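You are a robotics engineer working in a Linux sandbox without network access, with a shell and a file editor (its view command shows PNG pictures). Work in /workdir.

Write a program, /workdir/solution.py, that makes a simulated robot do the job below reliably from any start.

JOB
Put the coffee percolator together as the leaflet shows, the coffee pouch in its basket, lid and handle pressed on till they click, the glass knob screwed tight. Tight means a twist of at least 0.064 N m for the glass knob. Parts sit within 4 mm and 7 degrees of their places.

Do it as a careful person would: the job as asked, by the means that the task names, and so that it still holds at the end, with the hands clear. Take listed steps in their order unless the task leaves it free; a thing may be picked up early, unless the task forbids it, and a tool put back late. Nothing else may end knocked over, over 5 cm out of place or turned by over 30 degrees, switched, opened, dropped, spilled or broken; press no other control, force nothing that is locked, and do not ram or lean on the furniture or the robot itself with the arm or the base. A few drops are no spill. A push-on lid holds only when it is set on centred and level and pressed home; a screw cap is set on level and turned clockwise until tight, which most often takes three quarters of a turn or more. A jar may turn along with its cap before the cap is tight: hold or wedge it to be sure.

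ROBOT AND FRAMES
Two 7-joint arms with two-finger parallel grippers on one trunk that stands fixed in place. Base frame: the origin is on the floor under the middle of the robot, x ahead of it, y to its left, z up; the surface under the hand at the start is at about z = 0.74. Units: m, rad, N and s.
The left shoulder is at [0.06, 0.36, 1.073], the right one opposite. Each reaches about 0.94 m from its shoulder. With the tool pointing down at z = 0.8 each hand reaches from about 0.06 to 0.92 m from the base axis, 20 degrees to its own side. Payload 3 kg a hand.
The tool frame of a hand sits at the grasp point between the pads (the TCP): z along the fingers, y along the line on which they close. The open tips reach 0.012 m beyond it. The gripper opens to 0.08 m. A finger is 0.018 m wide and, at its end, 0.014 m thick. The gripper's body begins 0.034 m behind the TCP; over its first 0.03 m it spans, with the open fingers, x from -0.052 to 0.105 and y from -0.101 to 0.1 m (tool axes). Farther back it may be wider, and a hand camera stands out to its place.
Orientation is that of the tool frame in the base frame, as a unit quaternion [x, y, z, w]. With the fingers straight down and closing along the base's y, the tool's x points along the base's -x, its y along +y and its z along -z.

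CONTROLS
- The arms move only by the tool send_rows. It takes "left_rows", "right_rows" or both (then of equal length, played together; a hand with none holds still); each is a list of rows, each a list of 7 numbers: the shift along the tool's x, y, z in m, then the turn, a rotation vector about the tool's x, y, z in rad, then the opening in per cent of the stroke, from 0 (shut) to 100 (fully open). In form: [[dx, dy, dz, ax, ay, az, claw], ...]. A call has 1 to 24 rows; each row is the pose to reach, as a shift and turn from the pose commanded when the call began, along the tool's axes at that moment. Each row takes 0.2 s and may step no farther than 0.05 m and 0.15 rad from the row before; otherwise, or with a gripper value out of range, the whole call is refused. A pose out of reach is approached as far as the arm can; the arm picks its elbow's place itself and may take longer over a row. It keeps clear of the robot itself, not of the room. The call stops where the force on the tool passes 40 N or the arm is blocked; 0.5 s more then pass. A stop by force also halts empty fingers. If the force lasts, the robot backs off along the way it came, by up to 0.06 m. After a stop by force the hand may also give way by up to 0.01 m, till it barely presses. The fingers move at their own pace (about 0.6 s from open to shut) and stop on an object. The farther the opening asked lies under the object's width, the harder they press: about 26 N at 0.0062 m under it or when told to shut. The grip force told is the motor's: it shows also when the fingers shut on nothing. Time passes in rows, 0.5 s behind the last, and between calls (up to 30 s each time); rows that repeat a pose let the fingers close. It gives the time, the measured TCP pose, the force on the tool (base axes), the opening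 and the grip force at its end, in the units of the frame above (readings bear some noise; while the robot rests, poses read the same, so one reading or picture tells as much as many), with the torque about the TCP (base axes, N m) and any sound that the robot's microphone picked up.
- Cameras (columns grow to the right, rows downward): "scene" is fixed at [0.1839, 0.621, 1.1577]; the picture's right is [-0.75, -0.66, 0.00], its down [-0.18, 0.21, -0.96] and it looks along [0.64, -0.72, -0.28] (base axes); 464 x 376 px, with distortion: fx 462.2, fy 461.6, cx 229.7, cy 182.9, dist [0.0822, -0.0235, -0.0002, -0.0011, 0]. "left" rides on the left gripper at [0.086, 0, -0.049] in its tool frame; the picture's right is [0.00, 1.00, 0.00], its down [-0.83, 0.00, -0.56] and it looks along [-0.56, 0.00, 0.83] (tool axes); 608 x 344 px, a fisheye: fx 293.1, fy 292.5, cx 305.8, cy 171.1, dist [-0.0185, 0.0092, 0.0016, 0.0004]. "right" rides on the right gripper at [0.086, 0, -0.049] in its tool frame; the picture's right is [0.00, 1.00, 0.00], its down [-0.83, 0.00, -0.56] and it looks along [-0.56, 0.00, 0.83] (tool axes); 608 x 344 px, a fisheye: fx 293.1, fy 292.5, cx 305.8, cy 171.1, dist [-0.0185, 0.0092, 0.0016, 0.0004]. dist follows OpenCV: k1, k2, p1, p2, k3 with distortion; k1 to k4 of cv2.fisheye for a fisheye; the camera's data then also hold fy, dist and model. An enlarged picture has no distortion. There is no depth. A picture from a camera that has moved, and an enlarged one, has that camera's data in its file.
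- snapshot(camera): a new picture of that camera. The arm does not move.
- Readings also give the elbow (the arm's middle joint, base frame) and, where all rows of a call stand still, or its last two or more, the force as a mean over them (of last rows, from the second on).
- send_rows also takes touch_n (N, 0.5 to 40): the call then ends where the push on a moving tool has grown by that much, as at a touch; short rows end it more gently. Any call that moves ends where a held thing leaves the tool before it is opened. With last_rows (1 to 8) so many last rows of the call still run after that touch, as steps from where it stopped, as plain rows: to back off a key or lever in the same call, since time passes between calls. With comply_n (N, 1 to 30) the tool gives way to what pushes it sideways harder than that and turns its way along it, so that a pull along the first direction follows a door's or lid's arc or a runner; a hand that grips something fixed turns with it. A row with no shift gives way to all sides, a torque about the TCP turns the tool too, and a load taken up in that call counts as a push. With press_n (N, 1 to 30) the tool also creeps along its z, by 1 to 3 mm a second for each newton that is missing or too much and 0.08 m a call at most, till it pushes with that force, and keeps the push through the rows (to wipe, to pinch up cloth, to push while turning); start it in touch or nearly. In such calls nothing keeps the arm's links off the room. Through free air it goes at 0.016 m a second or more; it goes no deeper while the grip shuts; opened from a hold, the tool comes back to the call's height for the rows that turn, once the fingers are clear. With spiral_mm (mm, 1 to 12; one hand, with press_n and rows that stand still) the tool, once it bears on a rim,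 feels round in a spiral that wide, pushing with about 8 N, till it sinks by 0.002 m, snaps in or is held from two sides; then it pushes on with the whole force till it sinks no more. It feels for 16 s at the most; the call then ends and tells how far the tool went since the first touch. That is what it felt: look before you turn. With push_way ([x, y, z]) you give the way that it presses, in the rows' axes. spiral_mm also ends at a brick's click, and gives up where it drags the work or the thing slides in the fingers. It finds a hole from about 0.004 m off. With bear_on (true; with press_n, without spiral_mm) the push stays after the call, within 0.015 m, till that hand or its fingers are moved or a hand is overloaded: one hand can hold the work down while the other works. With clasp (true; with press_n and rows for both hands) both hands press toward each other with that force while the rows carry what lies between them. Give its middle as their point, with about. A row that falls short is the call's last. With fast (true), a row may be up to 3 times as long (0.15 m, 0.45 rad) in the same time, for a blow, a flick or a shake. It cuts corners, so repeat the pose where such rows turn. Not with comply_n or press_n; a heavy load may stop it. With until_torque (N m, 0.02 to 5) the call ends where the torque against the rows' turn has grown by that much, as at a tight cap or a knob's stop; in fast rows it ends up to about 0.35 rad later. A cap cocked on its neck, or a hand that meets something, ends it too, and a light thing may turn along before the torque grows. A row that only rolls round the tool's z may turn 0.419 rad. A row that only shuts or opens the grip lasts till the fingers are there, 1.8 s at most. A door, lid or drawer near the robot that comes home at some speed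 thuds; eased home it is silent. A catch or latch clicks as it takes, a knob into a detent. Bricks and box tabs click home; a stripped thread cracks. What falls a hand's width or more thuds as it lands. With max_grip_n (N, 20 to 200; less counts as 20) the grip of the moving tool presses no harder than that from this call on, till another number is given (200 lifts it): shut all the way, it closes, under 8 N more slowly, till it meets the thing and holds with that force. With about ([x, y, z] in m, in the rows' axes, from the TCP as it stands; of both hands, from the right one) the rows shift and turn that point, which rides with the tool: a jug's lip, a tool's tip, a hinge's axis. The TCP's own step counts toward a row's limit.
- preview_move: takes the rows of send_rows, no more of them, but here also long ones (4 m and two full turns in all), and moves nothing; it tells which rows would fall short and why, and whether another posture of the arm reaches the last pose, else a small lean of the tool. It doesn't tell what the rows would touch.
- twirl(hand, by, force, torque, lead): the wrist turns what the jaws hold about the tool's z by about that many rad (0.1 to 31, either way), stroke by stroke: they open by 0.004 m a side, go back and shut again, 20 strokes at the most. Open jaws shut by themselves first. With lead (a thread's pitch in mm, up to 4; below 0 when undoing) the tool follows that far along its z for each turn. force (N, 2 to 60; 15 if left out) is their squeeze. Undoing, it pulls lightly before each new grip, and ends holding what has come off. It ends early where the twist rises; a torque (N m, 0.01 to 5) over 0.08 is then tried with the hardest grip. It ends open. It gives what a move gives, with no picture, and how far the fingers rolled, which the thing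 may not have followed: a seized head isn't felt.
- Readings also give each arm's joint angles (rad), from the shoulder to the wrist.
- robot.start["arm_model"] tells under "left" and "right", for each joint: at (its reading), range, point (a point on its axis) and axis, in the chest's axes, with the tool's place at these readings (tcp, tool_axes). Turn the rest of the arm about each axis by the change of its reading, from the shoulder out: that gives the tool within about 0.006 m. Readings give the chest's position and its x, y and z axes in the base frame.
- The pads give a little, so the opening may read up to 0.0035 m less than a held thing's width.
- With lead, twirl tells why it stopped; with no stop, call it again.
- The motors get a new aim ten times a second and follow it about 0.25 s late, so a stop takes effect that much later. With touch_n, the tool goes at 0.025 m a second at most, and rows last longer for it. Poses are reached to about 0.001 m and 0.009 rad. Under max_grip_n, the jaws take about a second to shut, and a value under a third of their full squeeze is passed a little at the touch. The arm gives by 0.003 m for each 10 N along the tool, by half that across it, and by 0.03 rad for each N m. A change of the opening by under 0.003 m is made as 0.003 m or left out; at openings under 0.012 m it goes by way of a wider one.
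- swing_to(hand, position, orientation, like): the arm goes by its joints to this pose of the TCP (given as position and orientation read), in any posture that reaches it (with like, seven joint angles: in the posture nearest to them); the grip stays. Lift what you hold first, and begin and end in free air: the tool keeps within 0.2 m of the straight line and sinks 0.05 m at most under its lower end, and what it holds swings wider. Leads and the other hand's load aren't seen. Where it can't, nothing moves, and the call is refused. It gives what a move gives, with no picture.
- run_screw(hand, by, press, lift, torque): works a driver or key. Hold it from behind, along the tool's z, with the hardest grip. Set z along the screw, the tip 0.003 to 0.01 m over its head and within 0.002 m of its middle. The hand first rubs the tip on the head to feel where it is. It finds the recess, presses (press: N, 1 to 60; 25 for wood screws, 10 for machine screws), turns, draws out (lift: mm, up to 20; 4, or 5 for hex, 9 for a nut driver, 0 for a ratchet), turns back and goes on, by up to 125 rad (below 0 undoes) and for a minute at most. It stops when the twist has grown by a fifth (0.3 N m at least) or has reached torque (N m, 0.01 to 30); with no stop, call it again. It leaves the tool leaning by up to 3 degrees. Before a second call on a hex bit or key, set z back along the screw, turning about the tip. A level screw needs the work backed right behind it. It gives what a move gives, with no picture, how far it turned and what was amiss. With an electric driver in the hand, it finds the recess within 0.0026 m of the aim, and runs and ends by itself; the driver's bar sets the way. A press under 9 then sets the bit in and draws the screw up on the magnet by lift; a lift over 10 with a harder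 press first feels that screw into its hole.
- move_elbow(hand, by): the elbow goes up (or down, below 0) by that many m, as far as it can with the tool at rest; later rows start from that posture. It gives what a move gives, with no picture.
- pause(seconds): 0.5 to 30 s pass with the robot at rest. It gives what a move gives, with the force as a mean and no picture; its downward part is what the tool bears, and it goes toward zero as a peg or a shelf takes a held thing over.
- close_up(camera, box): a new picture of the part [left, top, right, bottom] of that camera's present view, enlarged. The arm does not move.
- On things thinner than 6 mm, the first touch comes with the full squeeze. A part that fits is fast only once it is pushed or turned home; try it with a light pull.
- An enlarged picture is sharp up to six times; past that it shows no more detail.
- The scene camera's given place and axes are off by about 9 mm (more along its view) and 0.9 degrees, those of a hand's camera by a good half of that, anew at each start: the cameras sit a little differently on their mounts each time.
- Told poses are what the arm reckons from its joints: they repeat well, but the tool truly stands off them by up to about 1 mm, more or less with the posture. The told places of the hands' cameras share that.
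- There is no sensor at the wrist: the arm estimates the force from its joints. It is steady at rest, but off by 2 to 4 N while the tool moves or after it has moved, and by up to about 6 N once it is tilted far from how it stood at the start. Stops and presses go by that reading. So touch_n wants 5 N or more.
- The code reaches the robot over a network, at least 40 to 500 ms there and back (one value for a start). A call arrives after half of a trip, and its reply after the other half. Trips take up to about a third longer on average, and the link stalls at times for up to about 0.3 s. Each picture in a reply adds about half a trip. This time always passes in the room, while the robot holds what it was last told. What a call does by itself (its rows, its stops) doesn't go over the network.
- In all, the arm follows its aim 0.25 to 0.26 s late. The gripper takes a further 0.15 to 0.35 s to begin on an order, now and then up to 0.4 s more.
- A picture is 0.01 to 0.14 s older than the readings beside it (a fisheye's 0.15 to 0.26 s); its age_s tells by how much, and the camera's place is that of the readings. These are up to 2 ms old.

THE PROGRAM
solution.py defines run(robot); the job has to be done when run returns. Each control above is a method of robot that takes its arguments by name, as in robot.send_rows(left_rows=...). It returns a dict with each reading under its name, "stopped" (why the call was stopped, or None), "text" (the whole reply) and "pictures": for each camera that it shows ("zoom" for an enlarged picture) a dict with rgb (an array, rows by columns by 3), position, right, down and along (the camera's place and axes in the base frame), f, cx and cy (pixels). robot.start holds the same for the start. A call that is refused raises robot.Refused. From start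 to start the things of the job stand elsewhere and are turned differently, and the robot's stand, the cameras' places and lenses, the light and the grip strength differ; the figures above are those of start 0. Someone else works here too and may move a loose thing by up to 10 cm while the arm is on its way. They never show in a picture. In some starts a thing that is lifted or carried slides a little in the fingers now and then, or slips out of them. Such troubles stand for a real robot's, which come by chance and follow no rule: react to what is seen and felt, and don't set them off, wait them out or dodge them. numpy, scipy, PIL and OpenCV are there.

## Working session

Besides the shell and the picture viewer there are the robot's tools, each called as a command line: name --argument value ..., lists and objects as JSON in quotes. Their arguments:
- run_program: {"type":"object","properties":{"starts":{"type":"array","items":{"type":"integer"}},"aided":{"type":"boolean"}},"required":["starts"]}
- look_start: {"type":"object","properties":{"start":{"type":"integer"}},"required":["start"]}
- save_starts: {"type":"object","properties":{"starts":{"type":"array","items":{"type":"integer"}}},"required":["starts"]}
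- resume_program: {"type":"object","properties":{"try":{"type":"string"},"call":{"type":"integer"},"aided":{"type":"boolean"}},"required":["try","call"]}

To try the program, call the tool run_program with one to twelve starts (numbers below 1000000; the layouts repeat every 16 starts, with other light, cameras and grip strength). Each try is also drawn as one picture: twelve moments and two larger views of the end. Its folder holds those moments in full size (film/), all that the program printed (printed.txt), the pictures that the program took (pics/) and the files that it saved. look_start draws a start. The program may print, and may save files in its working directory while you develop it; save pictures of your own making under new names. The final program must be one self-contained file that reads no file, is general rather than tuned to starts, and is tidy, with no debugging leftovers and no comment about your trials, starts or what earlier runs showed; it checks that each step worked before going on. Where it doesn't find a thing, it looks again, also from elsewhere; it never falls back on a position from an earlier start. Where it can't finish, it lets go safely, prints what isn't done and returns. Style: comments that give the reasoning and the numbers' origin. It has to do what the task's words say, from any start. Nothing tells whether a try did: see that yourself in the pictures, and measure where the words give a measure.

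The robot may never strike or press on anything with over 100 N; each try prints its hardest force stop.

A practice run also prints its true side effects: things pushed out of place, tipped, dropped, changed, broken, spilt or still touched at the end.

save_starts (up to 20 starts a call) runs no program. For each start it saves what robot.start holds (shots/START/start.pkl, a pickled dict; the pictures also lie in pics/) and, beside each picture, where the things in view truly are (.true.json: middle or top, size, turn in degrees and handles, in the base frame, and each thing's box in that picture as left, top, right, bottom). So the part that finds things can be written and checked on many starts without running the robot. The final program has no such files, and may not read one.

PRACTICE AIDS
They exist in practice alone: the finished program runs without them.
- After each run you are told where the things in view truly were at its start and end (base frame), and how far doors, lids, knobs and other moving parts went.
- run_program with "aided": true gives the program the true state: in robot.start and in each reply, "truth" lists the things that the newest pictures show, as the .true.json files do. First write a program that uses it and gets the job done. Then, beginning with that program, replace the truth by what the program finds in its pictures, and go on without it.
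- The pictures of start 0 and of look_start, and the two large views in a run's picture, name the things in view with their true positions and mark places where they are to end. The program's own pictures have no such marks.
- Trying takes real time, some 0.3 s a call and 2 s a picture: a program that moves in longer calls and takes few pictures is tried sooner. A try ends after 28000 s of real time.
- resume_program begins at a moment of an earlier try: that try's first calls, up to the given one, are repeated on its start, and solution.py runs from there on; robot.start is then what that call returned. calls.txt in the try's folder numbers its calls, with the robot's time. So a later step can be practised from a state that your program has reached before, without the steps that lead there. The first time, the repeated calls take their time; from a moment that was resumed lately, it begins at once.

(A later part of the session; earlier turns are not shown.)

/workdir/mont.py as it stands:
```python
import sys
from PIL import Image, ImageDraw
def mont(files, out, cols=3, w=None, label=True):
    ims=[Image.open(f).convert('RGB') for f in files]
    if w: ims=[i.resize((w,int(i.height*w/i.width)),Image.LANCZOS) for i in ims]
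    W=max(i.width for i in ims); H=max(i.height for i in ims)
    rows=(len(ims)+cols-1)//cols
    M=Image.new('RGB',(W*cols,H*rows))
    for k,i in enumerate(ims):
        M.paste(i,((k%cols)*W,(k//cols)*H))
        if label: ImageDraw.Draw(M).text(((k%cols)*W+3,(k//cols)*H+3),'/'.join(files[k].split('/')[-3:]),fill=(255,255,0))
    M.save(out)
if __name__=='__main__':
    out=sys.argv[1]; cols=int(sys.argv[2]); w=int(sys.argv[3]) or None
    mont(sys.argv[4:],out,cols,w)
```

```bash
cd /workdir && ls && cat dev/base0.py && cat dev/e7.py && cat sheet.py ortho.py && ls runs
```

```text
dev
last.sh
mont.py
ortho.py
pics
rect.py
runs
sheet.py
shots
solution.py
start0
import numpy as np, cv2, pickle, time
from scipy.spatial.transform import Rotation as Rot
np.set_printoptions(precision=4, suppress=True, linewidth=160)
TABLE=0.74
def tool(yaw=0.,tilt=0.):
    # yaw 0: camera toward the robot. tilt>0: fingers lean away from the camera side
    return Rot.from_euler('z',yaw).as_matrix()@np.diag([-1.,1,-1])@Rot.from_euler('y',-tilt).as_matrix()
class Bot:
    def __init__(s,robot):
        s.r=robot; s.last=robot.start; s.claw={h:robot.start[h+'_width']/0.0008 for h in('left','right')}; s.log=[]; s.truth={}
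        s.take(robot.start); s.cams=dict(robot.start.get('pictures') or {})
    def take(s,r):
        s.last={**s.last,**r}
        for t in r.get('truth',[]) or []: s.truth[t['name']]=t
        return r
    def pose(s,h):
        return np.array(s.last[h+'_position']),Rot.from_quat(s.last[h+'_orientation']).as_matrix()
    def rows(s,h,p,R,step=0.04,astep=0.13,claw=None):
        p0,R0=s.pose(h)
        d=R0.T@(np.array(p)-p0); w=Rot.from_matrix(R0.T@R).as_rotvec()
        n=int(max(1,np.ceil(np.linalg.norm(d)/step),np.ceil(np.linalg.norm(w)/astep)))
        c=min(100,s.claw[h] if claw is None else claw)
        return [[*(d*k/n),*(w*k/n),c] for k in range(1,n+1)]
    def move(s,h,p,R=None,step=0.04,astep=0.13,claw=None,**kw):
        if R is None: R=s.pose(h)[1]
        if claw is not None: s.claw[h]=claw
        while True:
            rows=s.rows(h,p,R,step,astep)
            r=s.take(s.r.send_rows(**{h+'_rows':[[float(x) for x in q] for q in rows[:24]]},**kw))
            if len(rows)<=24 or r['stopped']: return r
    def fine(s,h,p,R,**kw):
        r=s.move(h,p,R,**kw)
        return s.move(h,p,R,**kw)
    def grip(s,h,width,**kw):
        s.claw[h]=min(100,width/0.0008)
        return s.take(s.r.send_rows(**{h+'_rows':[[0,0,0,0,0,0,s.claw[h]]]},**kw))
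    def show(s,h,tag=''):
        r=s.last
        print(tag,r['clock'],r[h+'_position'],r[h+'_orientation'],'F',r[h+'_force'],'T',r[h+'_torque'],'w',r[h+'_width'],r[h+'_finger_force'],'|',r['text'].split('clock')[0][:300].replace('\n',' '), {k:v for k,v in r.items() if 'sound' in k})
    def snap(s,cam,tag=''):
        r=s.take(s.r.snapshot(camera=cam)); s.keep(tag,cam,r['pictures'][cam],r); return r['pictures'][cam]
    def keep(s,tag,cam,pic,r):
        s.log.append(dict(tag=tag,cam=cam,pic=pic,r={k:v for k,v in s.last.items() if k not in('pictures','text','arm_model')}))
    def zoom(s,cam,P,half,tag=''):
        if cam not in s.cams: s.cams[cam]=s.r.snapshot(camera=cam)['pictures'][cam]
        st=s.cams[cam]
        if cam=='scene': pos=st['position']; A=np.array([st['right'],st['down'],st['along']])
        else:
            p,R=s.pose(cam); pos=p+R@[0.086,0,-0.049]; A=np.array([[0,1,0],[-0.8277,0,-0.5613],[-0.5613,0,0.8277]])@R.T
        v=A@(np.array(P)-pos); r=np.hypot(v[0],v[1]); th=np.arctan2(r,v[2]) if cam!='scene' else r/v[2]
        u=np.array([st['cx'],st['cy']])+st['f']*th*v[:2]/max(r,1e-9); hh=st['f']*half/np.linalg.norm(v)
        H,W=st['rgb'].shape[:2]
        box=[max(0,u[0]-hh),max(0,u[1]-hh),min(W,u[0]+hh),min(H,u[1]+hh)]
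        r=s.take(s.r.close_up(camera=cam,box=[int(round(b)) for b in box])); s.keep(tag,cam,r['pictures']['zoom'],r); return r['pictures']['zoom']
    def save(s): pickle.dump(s.log,open('log.pkl','wb'))
    def at(s,name):
        for k,t in s.truth.items():
            if name in k: return np.array(t['centre'])
    def tr(s,name,fresh=True):
        if fresh: s.take(s.r.snapshot(camera='scene'))
        t=[t for k,t in s.truth.items() if k.endswith(name)][0]
        print('   truth',name,t['centre'],t['yaw'],t['tilt'],t['foot_top_z']); return t
    def pot(s):
        t=s.tr('pot'); a=np.radians(t['yaw']); return np.array(t['centre'][:2])+0.002*np.array([np.cos(a),np.sin(a)]),a
    def say(s,h,tag=''):
        r=s.last
        extra=[l for l in r['text'].split('\n') if not l.startswith(('left_p','left_o','left_f','left_t','left_w','left_j','left_e','left joints','right_p','right_o','right_f','right_t','right_w','right_j','right_e','right joints','chest','clock'))]
        extra=[l.replace('the force on the tool changed by as much as was asked','TOUCH').split('; the commanded')[0] for l in extra]
        print(tag,r['clock'],r[h+'_position'],'F',r[h+'_force'],'T',r[h+'_torque'],'w',r[h+'_width'],r[h+'_finger_force'],extra)
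def run(robot):
    b=Bot(robot)
    S={'left':np.array([0.06,0.36]),'right':np.array([0.06,-0.36])}
    def campose(h,C,yaw,tilt):
        R=tool(yaw,tilt); return np.array(C)-R@[0.086,0,-0.049],R
    b.move('right',[0.45,-0.45,1.06],tool(0))
    for h,ys in(('left',(0.28,0.03)),('right',(-0.2,-0.45))):
        for y in ys:
            b.move(h,*campose(h,[0.6,y,1.12],0,-0.2)); b.snap(h,'survey')
        # zoomed looks at the parts on this side
        for n,t in list(b.truth.items()):
            P=np.array(t['centre'])
            if not any(k in n for k in('perc','stem','spring','coffee','plate','knob','handle')): continue
            if (P[1]>-0.05)!=(h=='left'): continue
            d=P[:2]-S[h]; az=np.arctan2(d[1],d[0]); dist=np.linalg.norm(d); q=S[h]+d/dist*min(dist,0.76)
            b.move(h,[*q,0.99 if ('pot' in n or 'stem' in n) else 0.93],tool(az)); b.zoom(h,P,max(t['size'])*0.6+0.015,n)
            b.move(h,[*q,0.99],tool(az))
        b.move(h,[0.45,S[h][1]*1.2,1.06],tool(0))
    P=b.at('pot')
    for h,sg in(('left',1),('right',-1)):
        d=P[:2]-S[h]; az=np.arctan2(d[1],d[0])
        if np.linalg.norm(d)>0.76: continue
        b.move(h,[*P[:2],1.06],tool(az))
        for yaw,z,sx,sy in((0,1.04,0,0.07),(0,1.04,0,-0.07),(0,0.94,0,0),(-1.4,0.98,0.03,0),(-2.8,0.94,0,0),(-2.8,1.04,0.03,0),(-1.4,1.04,0,0)):
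            R=tool(az+sg*yaw); b.move(h,np.array([*P[:2],z])+R@[sx,sy,0],R); b.zoom(h,[*P[:2],0.878],0.062,'cal')
            if z>0.95: b.zoom(h,[*P[:2],0.83],0.125,'potwide')
        b.move(h,[0.45,S[h][1]*1.2,1.06],tool(0))
    b.save()
import sys,pickle,re
from PIL import Image, ImageDraw
def sheet(log,pat,out,cols,w):
    L=[(i,e) for i,e in enumerate(log) if re.search(pat,e['tag']+' #%d#'%i)]
    ims=[]
    for i,e in L:
        im=Image.fromarray(e['pic']['rgb']); s=w/max(im.size); im=im.resize((int(im.width*s),int(im.height*s)),Image.LANCZOS)
        ImageDraw.Draw(im).text((3,3),f"{i} {e['tag']}",fill=(255,255,0)); ims.append(im)
    H=max(i.height for i in ims); M=Image.new('RGB',(w*cols,H*((len(ims)+cols-1)//cols)))
    for k,i in enumerate(ims): M.paste(i,((k%cols)*w,(k//cols)*H))
    M.save(out)
if __name__=='__main__':
    sheet(pickle.load(open(sys.argv[1]+'/log.pkl','rb')),sys.argv[2],'/tmp/a.png',int(sys.argv[3]),int(sys.argv[4]))
import numpy as np, cv2, pickle
from rect import *
def projg(pic,P):
    v=(P-pic['position'])@np.array([pic['right'],pic['down'],pic['along']]).T
    r=np.hypot(v[...,0],v[...,1])+1e-12; k=pic.get('dist')
    if pic.get('model')=='fisheye':
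        t=np.arctan2(r,v[...,2]); g=t*(1+k[0]*t**2+k[1]*t**4+k[2]*t**6+k[3]*t**8)/r
    else: g=1/v[...,2]
    return np.stack([pic['cx']+pic['f']*v[...,0]*g,pic['cy']+pic.get('fy',pic['f'])*v[...,1]*g],-1)
if __name__=='__main__':
    ims=[]
    for s in range(16):
        st=pickle.load(open(f'shots/{s}/start.pkl','rb'))
        xs=np.arange(1.1,0.4,-0.003); ys=np.arange(0.6,-0.8,-0.003)
        P=np.stack(np.broadcast_arrays(xs[:,None],ys[None,:],0.74),-1)
        out=None
        mid=(st['left_position'][1]+st['right_position'][1])/2
        I={}
        for c in('left','right'):
            u=projg(st['pictures'][c],P).astype(np.float32); I[c]=cv2.remap(st['pictures'][c]['rgb'],u[...,0],u[...,1],cv2.INTER_LINEAR)
        im=np.where((ys>mid)[None,:,None],I['left'],I['right']).copy()
        for x in np.arange(0.5,1.1,0.1): cv2.line(im,(0,int((1.1-x)/.003)),(15,int((1.1-x)/.003)),(255,255,0)); cv2.putText(im,'%.1f'%x,(16,int((1.1-x)/.003)+3),0,0.3,(255,255,0))
        for x in (0.5,0.9): im[int((1.1-x)/.003),::3]=(0,255,0)
        im[::3,200]=(0,255,0); cv2.putText(im,str(s),(430,20),0,0.6,(255,255,0))
        ims.append(im)
    pack(ims,'/tmp/a.png',1900)
002_start0
003_start0
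004_start0
005_start10
006_start26
007_start26
008_start26
009_start26
010_start26
011_start26
012_start26
013_start26
014_start26
015_start0
015_start15
015_start2
015_start6
```

```bash
cd /workdir && ls shots/0/pics && cat shots/0/pics/*scene*.true.json | head -80; python3 -c "
import pickle
s=pickle.load(open('shots/0/start.pkl','rb'))
print(s.keys())
print(s['arm_model'])
"
```

```text
000_left.json
000_left.png
000_left.true.json
000_right.json
000_right.png
000_right.true.json
000_scene.json
000_scene.png
000_scene.true.json
{"time_s": 0.0, "things": [{"name": "percolator pot", "centre": [0.68, -0.021, 0.809], "size": [0.196, 0.112, 0.138], "yaw": 46.0, "tilt": 0, "foot_top_z": [0.74, 0.878], "box": [210, 197, 312, 284]}, {"name": "pump stem", "centre": [0.736, 0.21, 0.811], "size": [0.052, 0.052, 0.142], "yaw": 137.0, "tilt": 0, "foot_top_z": [0.74, 0.882], "box": [133, 231, 165, 320]}, {"name": "basket spring", "centre": [0.709, 0.136, 0.749], "size": [0.016, 0.016, 0.018], "yaw": 103.0, "tilt": 0, "foot_top_z": [0.74, 0.758], "box": [188, 288, 198, 301]}, {"name": "coffee basket", "centre": [0.864, 0.112, 0.76], "size": [0.085, 0.085, 0.04], "yaw": -179.0, "tilt": 0, "foot_top_z": [0.74, 0.78], "box": [124, 241, 168, 277]}, {"name": "coffee pouch", "centre": [0.848, 0.255, 0.753], "size": [0.06, 0.06, 0.026], "yaw": 118.0, "tilt": 0, "foot_top_z": [0.74, 0.766], "box": [67, 279, 106, 309]}, {"name": "spreader plate", "centre": [0.619, -0.358, 0.748], "size": [0.087, 0.087, 0.016], "yaw": 165.0, "tilt": 0, "foot_top_z": [0.74, 0.756], "box": [348, 221, 387, 236]}, {"name": "percolator lid", "centre": [0.758, -0.317, 0.756], "size": [0.1, 0.1, 0.032], "yaw": -27.0, "tilt": 0, "foot_top_z": [0.74, 0.772], "box": [288, 207, 329, 227]}, {"name": "glass knob", "centre":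 [0.704, -0.452, 0.756], "size": [0.032, 0.032, 0.033], "yaw": 92.0, "tilt": 0, "foot_top_z": [0.74, 0.773], "box": [346, 199, 360, 212]}, {"name": "wooden handle", "centre": [0.854, -0.064, 0.753], "size": [0.026, 0.026, 0.091], "yaw": 90.0, "tilt": 89, "foot_top_z": [0.739, 0.766], "box": [193, 227, 227, 249]}]}dict_keys(['stopped', 'text', 'clock', 'left_position', 'left_orientation', 'left_force', 'left_torque', 'left_width', 'left_finger_force', 'left_joint angles', 'left_elbow', 'right_position', 'right_orientation', 'right_force', 'right_torque', 'right_width', 'right_finger_force', 'right_joint angles', 'right_elbow', 'chest position', 'chest axes', 'pictures', 'arm_model'])
{'left': {'at': [0.06685, -0.04136, 0.04311, 2.03785, 0.00244, 1.14529, 0.11118], 'range': [[-2.86234, 2.86234], [-1.72788, 1.72788], [-2.86234, 2.86234], [0.10472, 3.03687], [-2.86234, 2.86234], [-0.57596, 3.12414], [-3.64774, 2.07694]], 'point': [[0.06, 0.36, 0.0], [0.06, 0.36, 0.0], [0.047, 0.3609, 0.3157], [0.1289, 0.3518, 0.3191], [0.5104, 0.3099, 0.2357], [0.5104, 0.3099, 0.2357], [0.5978, 0.3003, 0.1287]], 'axis': [[0.0, 0.0, -1.0], [0.0668, 0.9978, 0.0], [0.0413, -0.0028, -0.9991], [0.1097, 0.994, 0.0018], [-0.9053, 0.0992, 0.413], [0.1087, 0.9941, -0.0004], [0.0003, 0.0004, 1.0]], 'slides': [False, False, False, False, False, False, False], 'tcp': [0.5978, 0.3002, 0.0287], 'tool_axes': [[-1.0, -0.0022, 0.0003], [-0.0022, 1.0, -0.0004], [-0.0003, -0.0004, -1.0]]}, 'right': {'at': [0.06353, -0.13404, 0.08046, 2.33665, 0.01414, 0.93916, 0.13561], 'range': [[-2.86234, 2.86234], [-1.72788, 1.72788], [-2.86234, 2.86234], [0.10472, 3.03687], [-2.86234, 2.86234], [-0.57596, 3.12414], [-3.64774, 2.07694]], 'point': [[0.06, -0.36, 0.0], [0.06, -0.36, 0.0], [0.0179, -0.3627, 0.3132], [0.0988, -0.3509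, 0.3242], [0.4539, -0.3014, 0.1638], [0.4539, -0.3014, 0.1638], [0.541, -0.2895, 0.0567]], 'axis': [[0.0, 0.0, 1.0], [-0.0636, 0.998, 0.0], [-0.1333, -0.0085, 0.991], [-0.1428, 0.9897, -0.0107], [0.7993, 0.109, -0.5909], [-0.1345, 0.9909, 0.0007], [-0.0006, 0.0007, -1.0]], 'slides': [False, False, False, False, False, False, False], 'tcp': [0.5409, -0.2894, -0.0433], 'tool_axes': [[-1.0, 0.0006, 0.0006], [0.0006, 1.0, 0.0007], [-0.0006, 0.0007, -1.0]]}}
```

```bash
cd /workdir && python3 sheet.py runs/015_start0 survey 2 800 && cp /tmp/a.png /tmp/b.png && python3 sheet.py runs/015_start0 '^(?!survey|cal|potw)' 4 420
```

```text
(no output)
```

View /tmp/b.png

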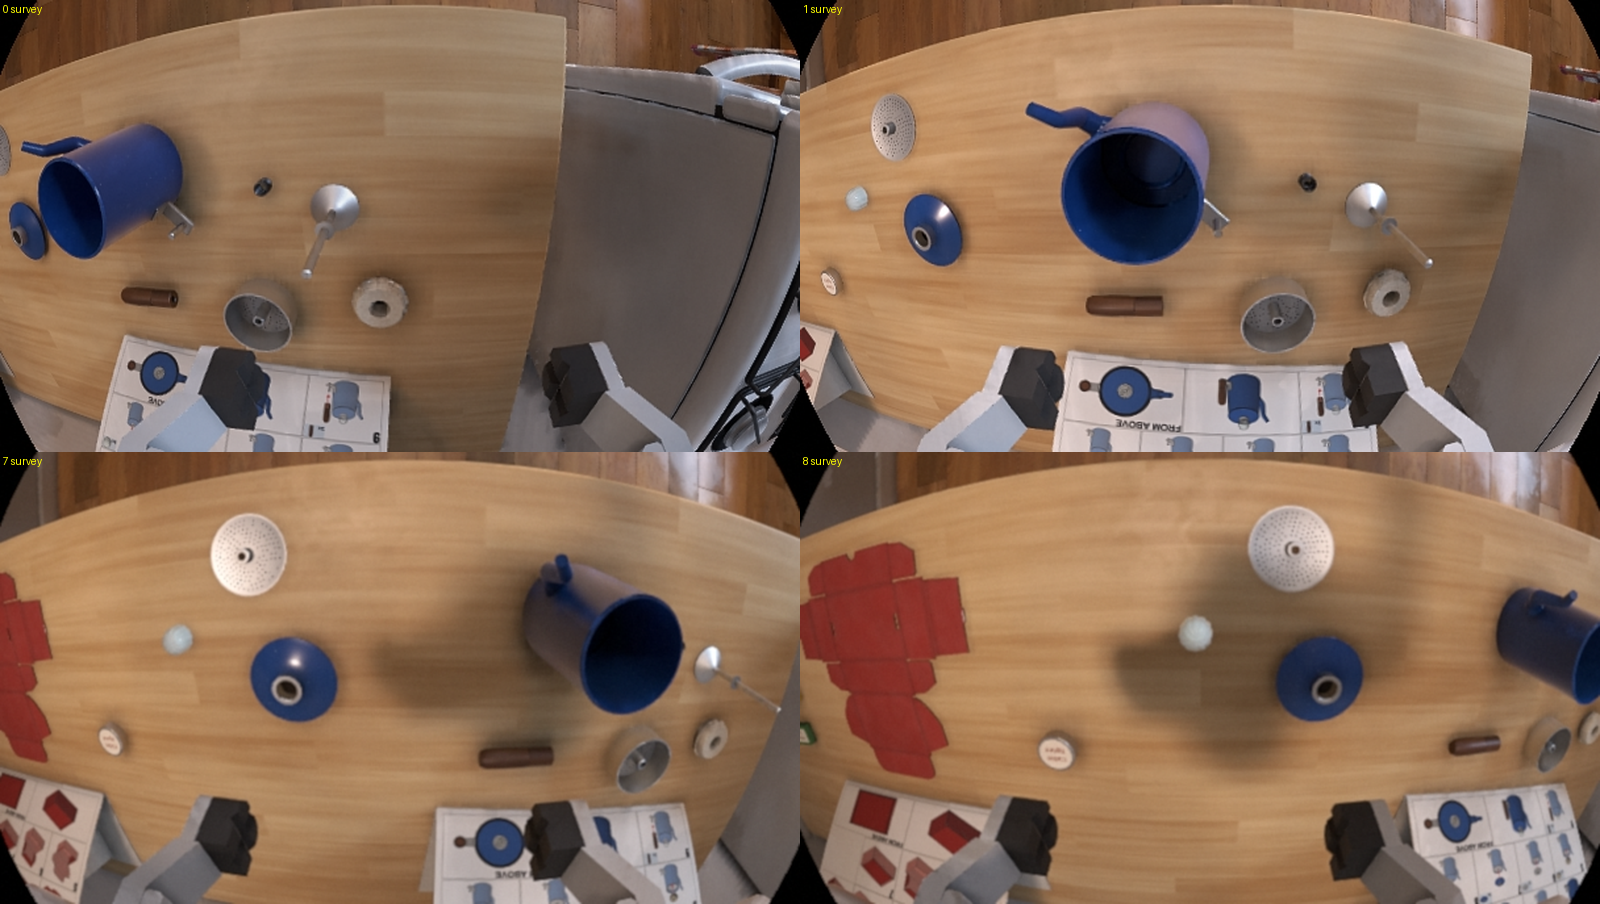

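View /tmp/a.png

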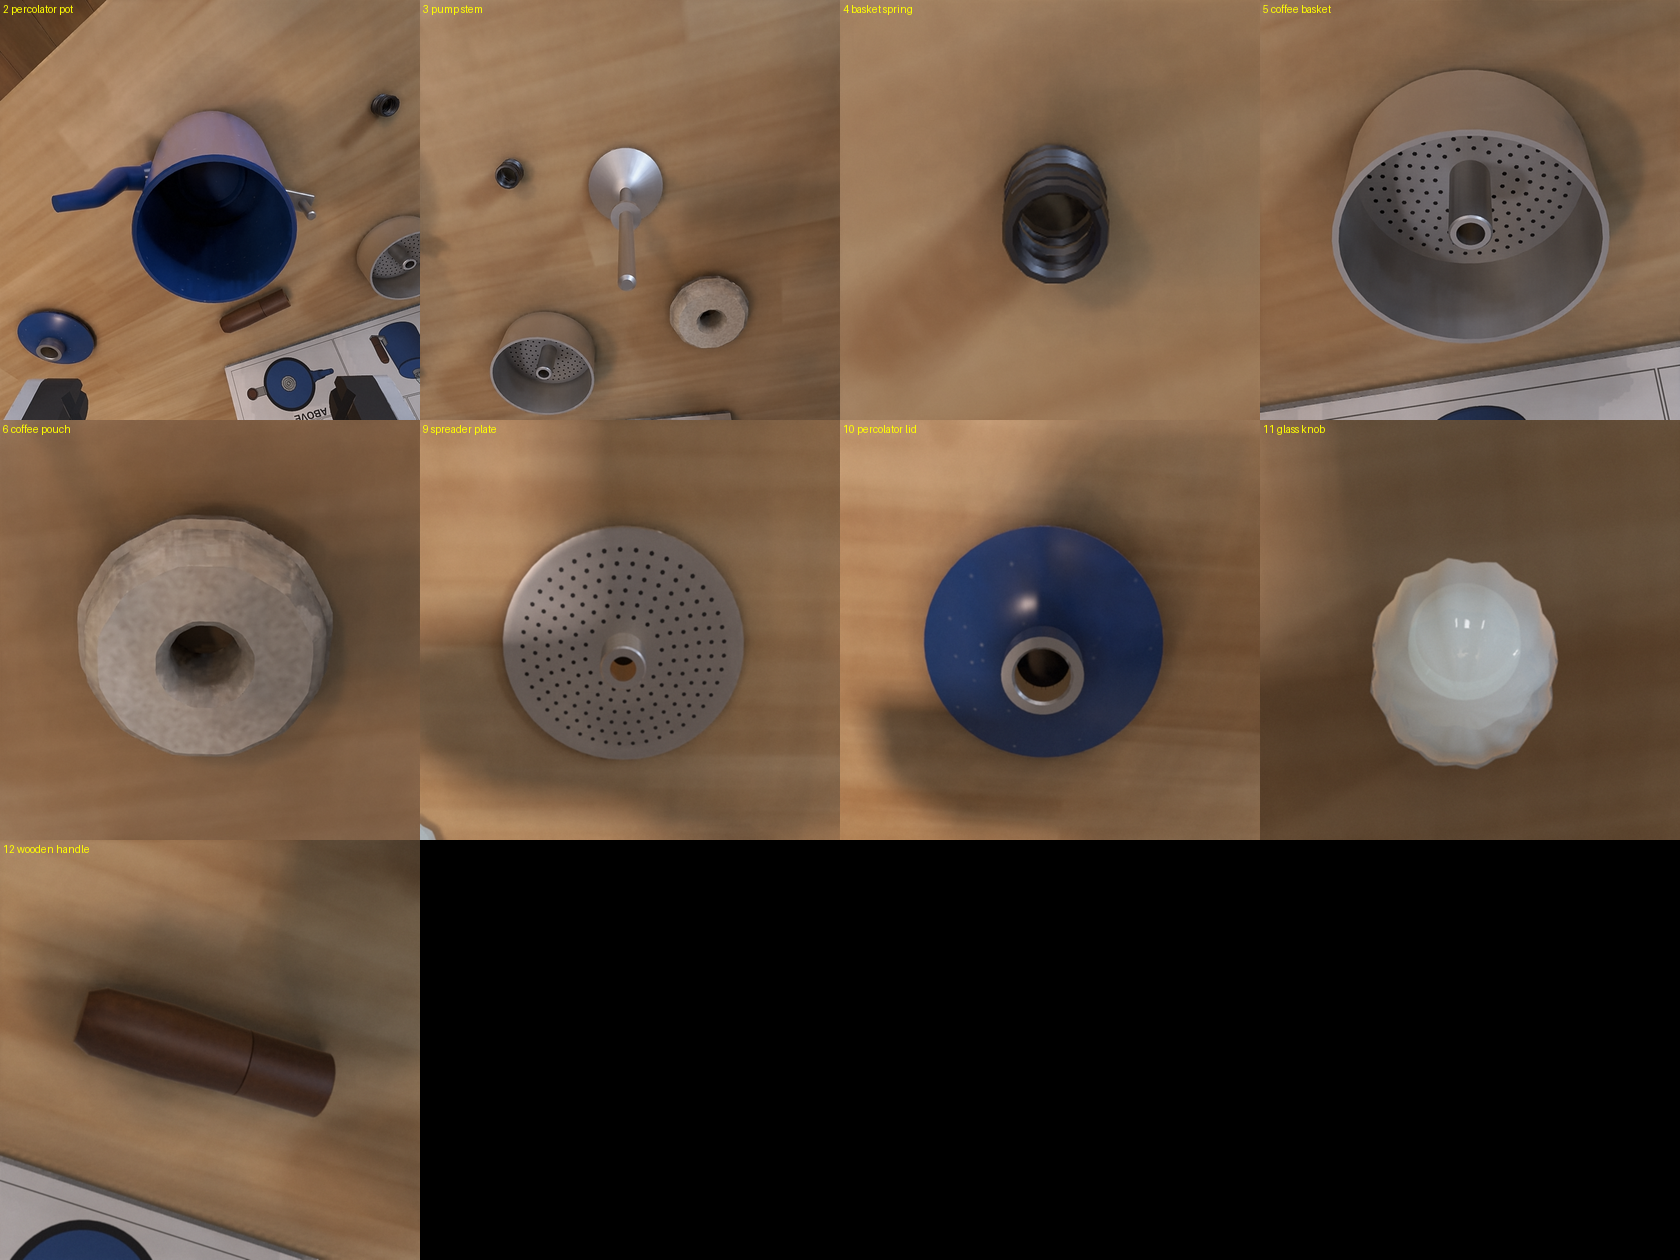

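```bash
cd /workdir && for s in 2 6 15; do python3 sheet.py runs/015_start$s survey 4 480 && cp /tmp/a.png /tmp/s$s.png; python3 sheet.py runs/015_start$s '^(?!survey|cal|potw)' 9 213; cp /tmp/a.png /tmp/z$s.png; done; python3 mont.py /tmp/a.png 1 1920 /tmp/s2.png /tmp/z2.png /tmp/s6.png /tmp/z6.png /tmp/s15.png /tmp/z15.png
```

```text
(no output)
```

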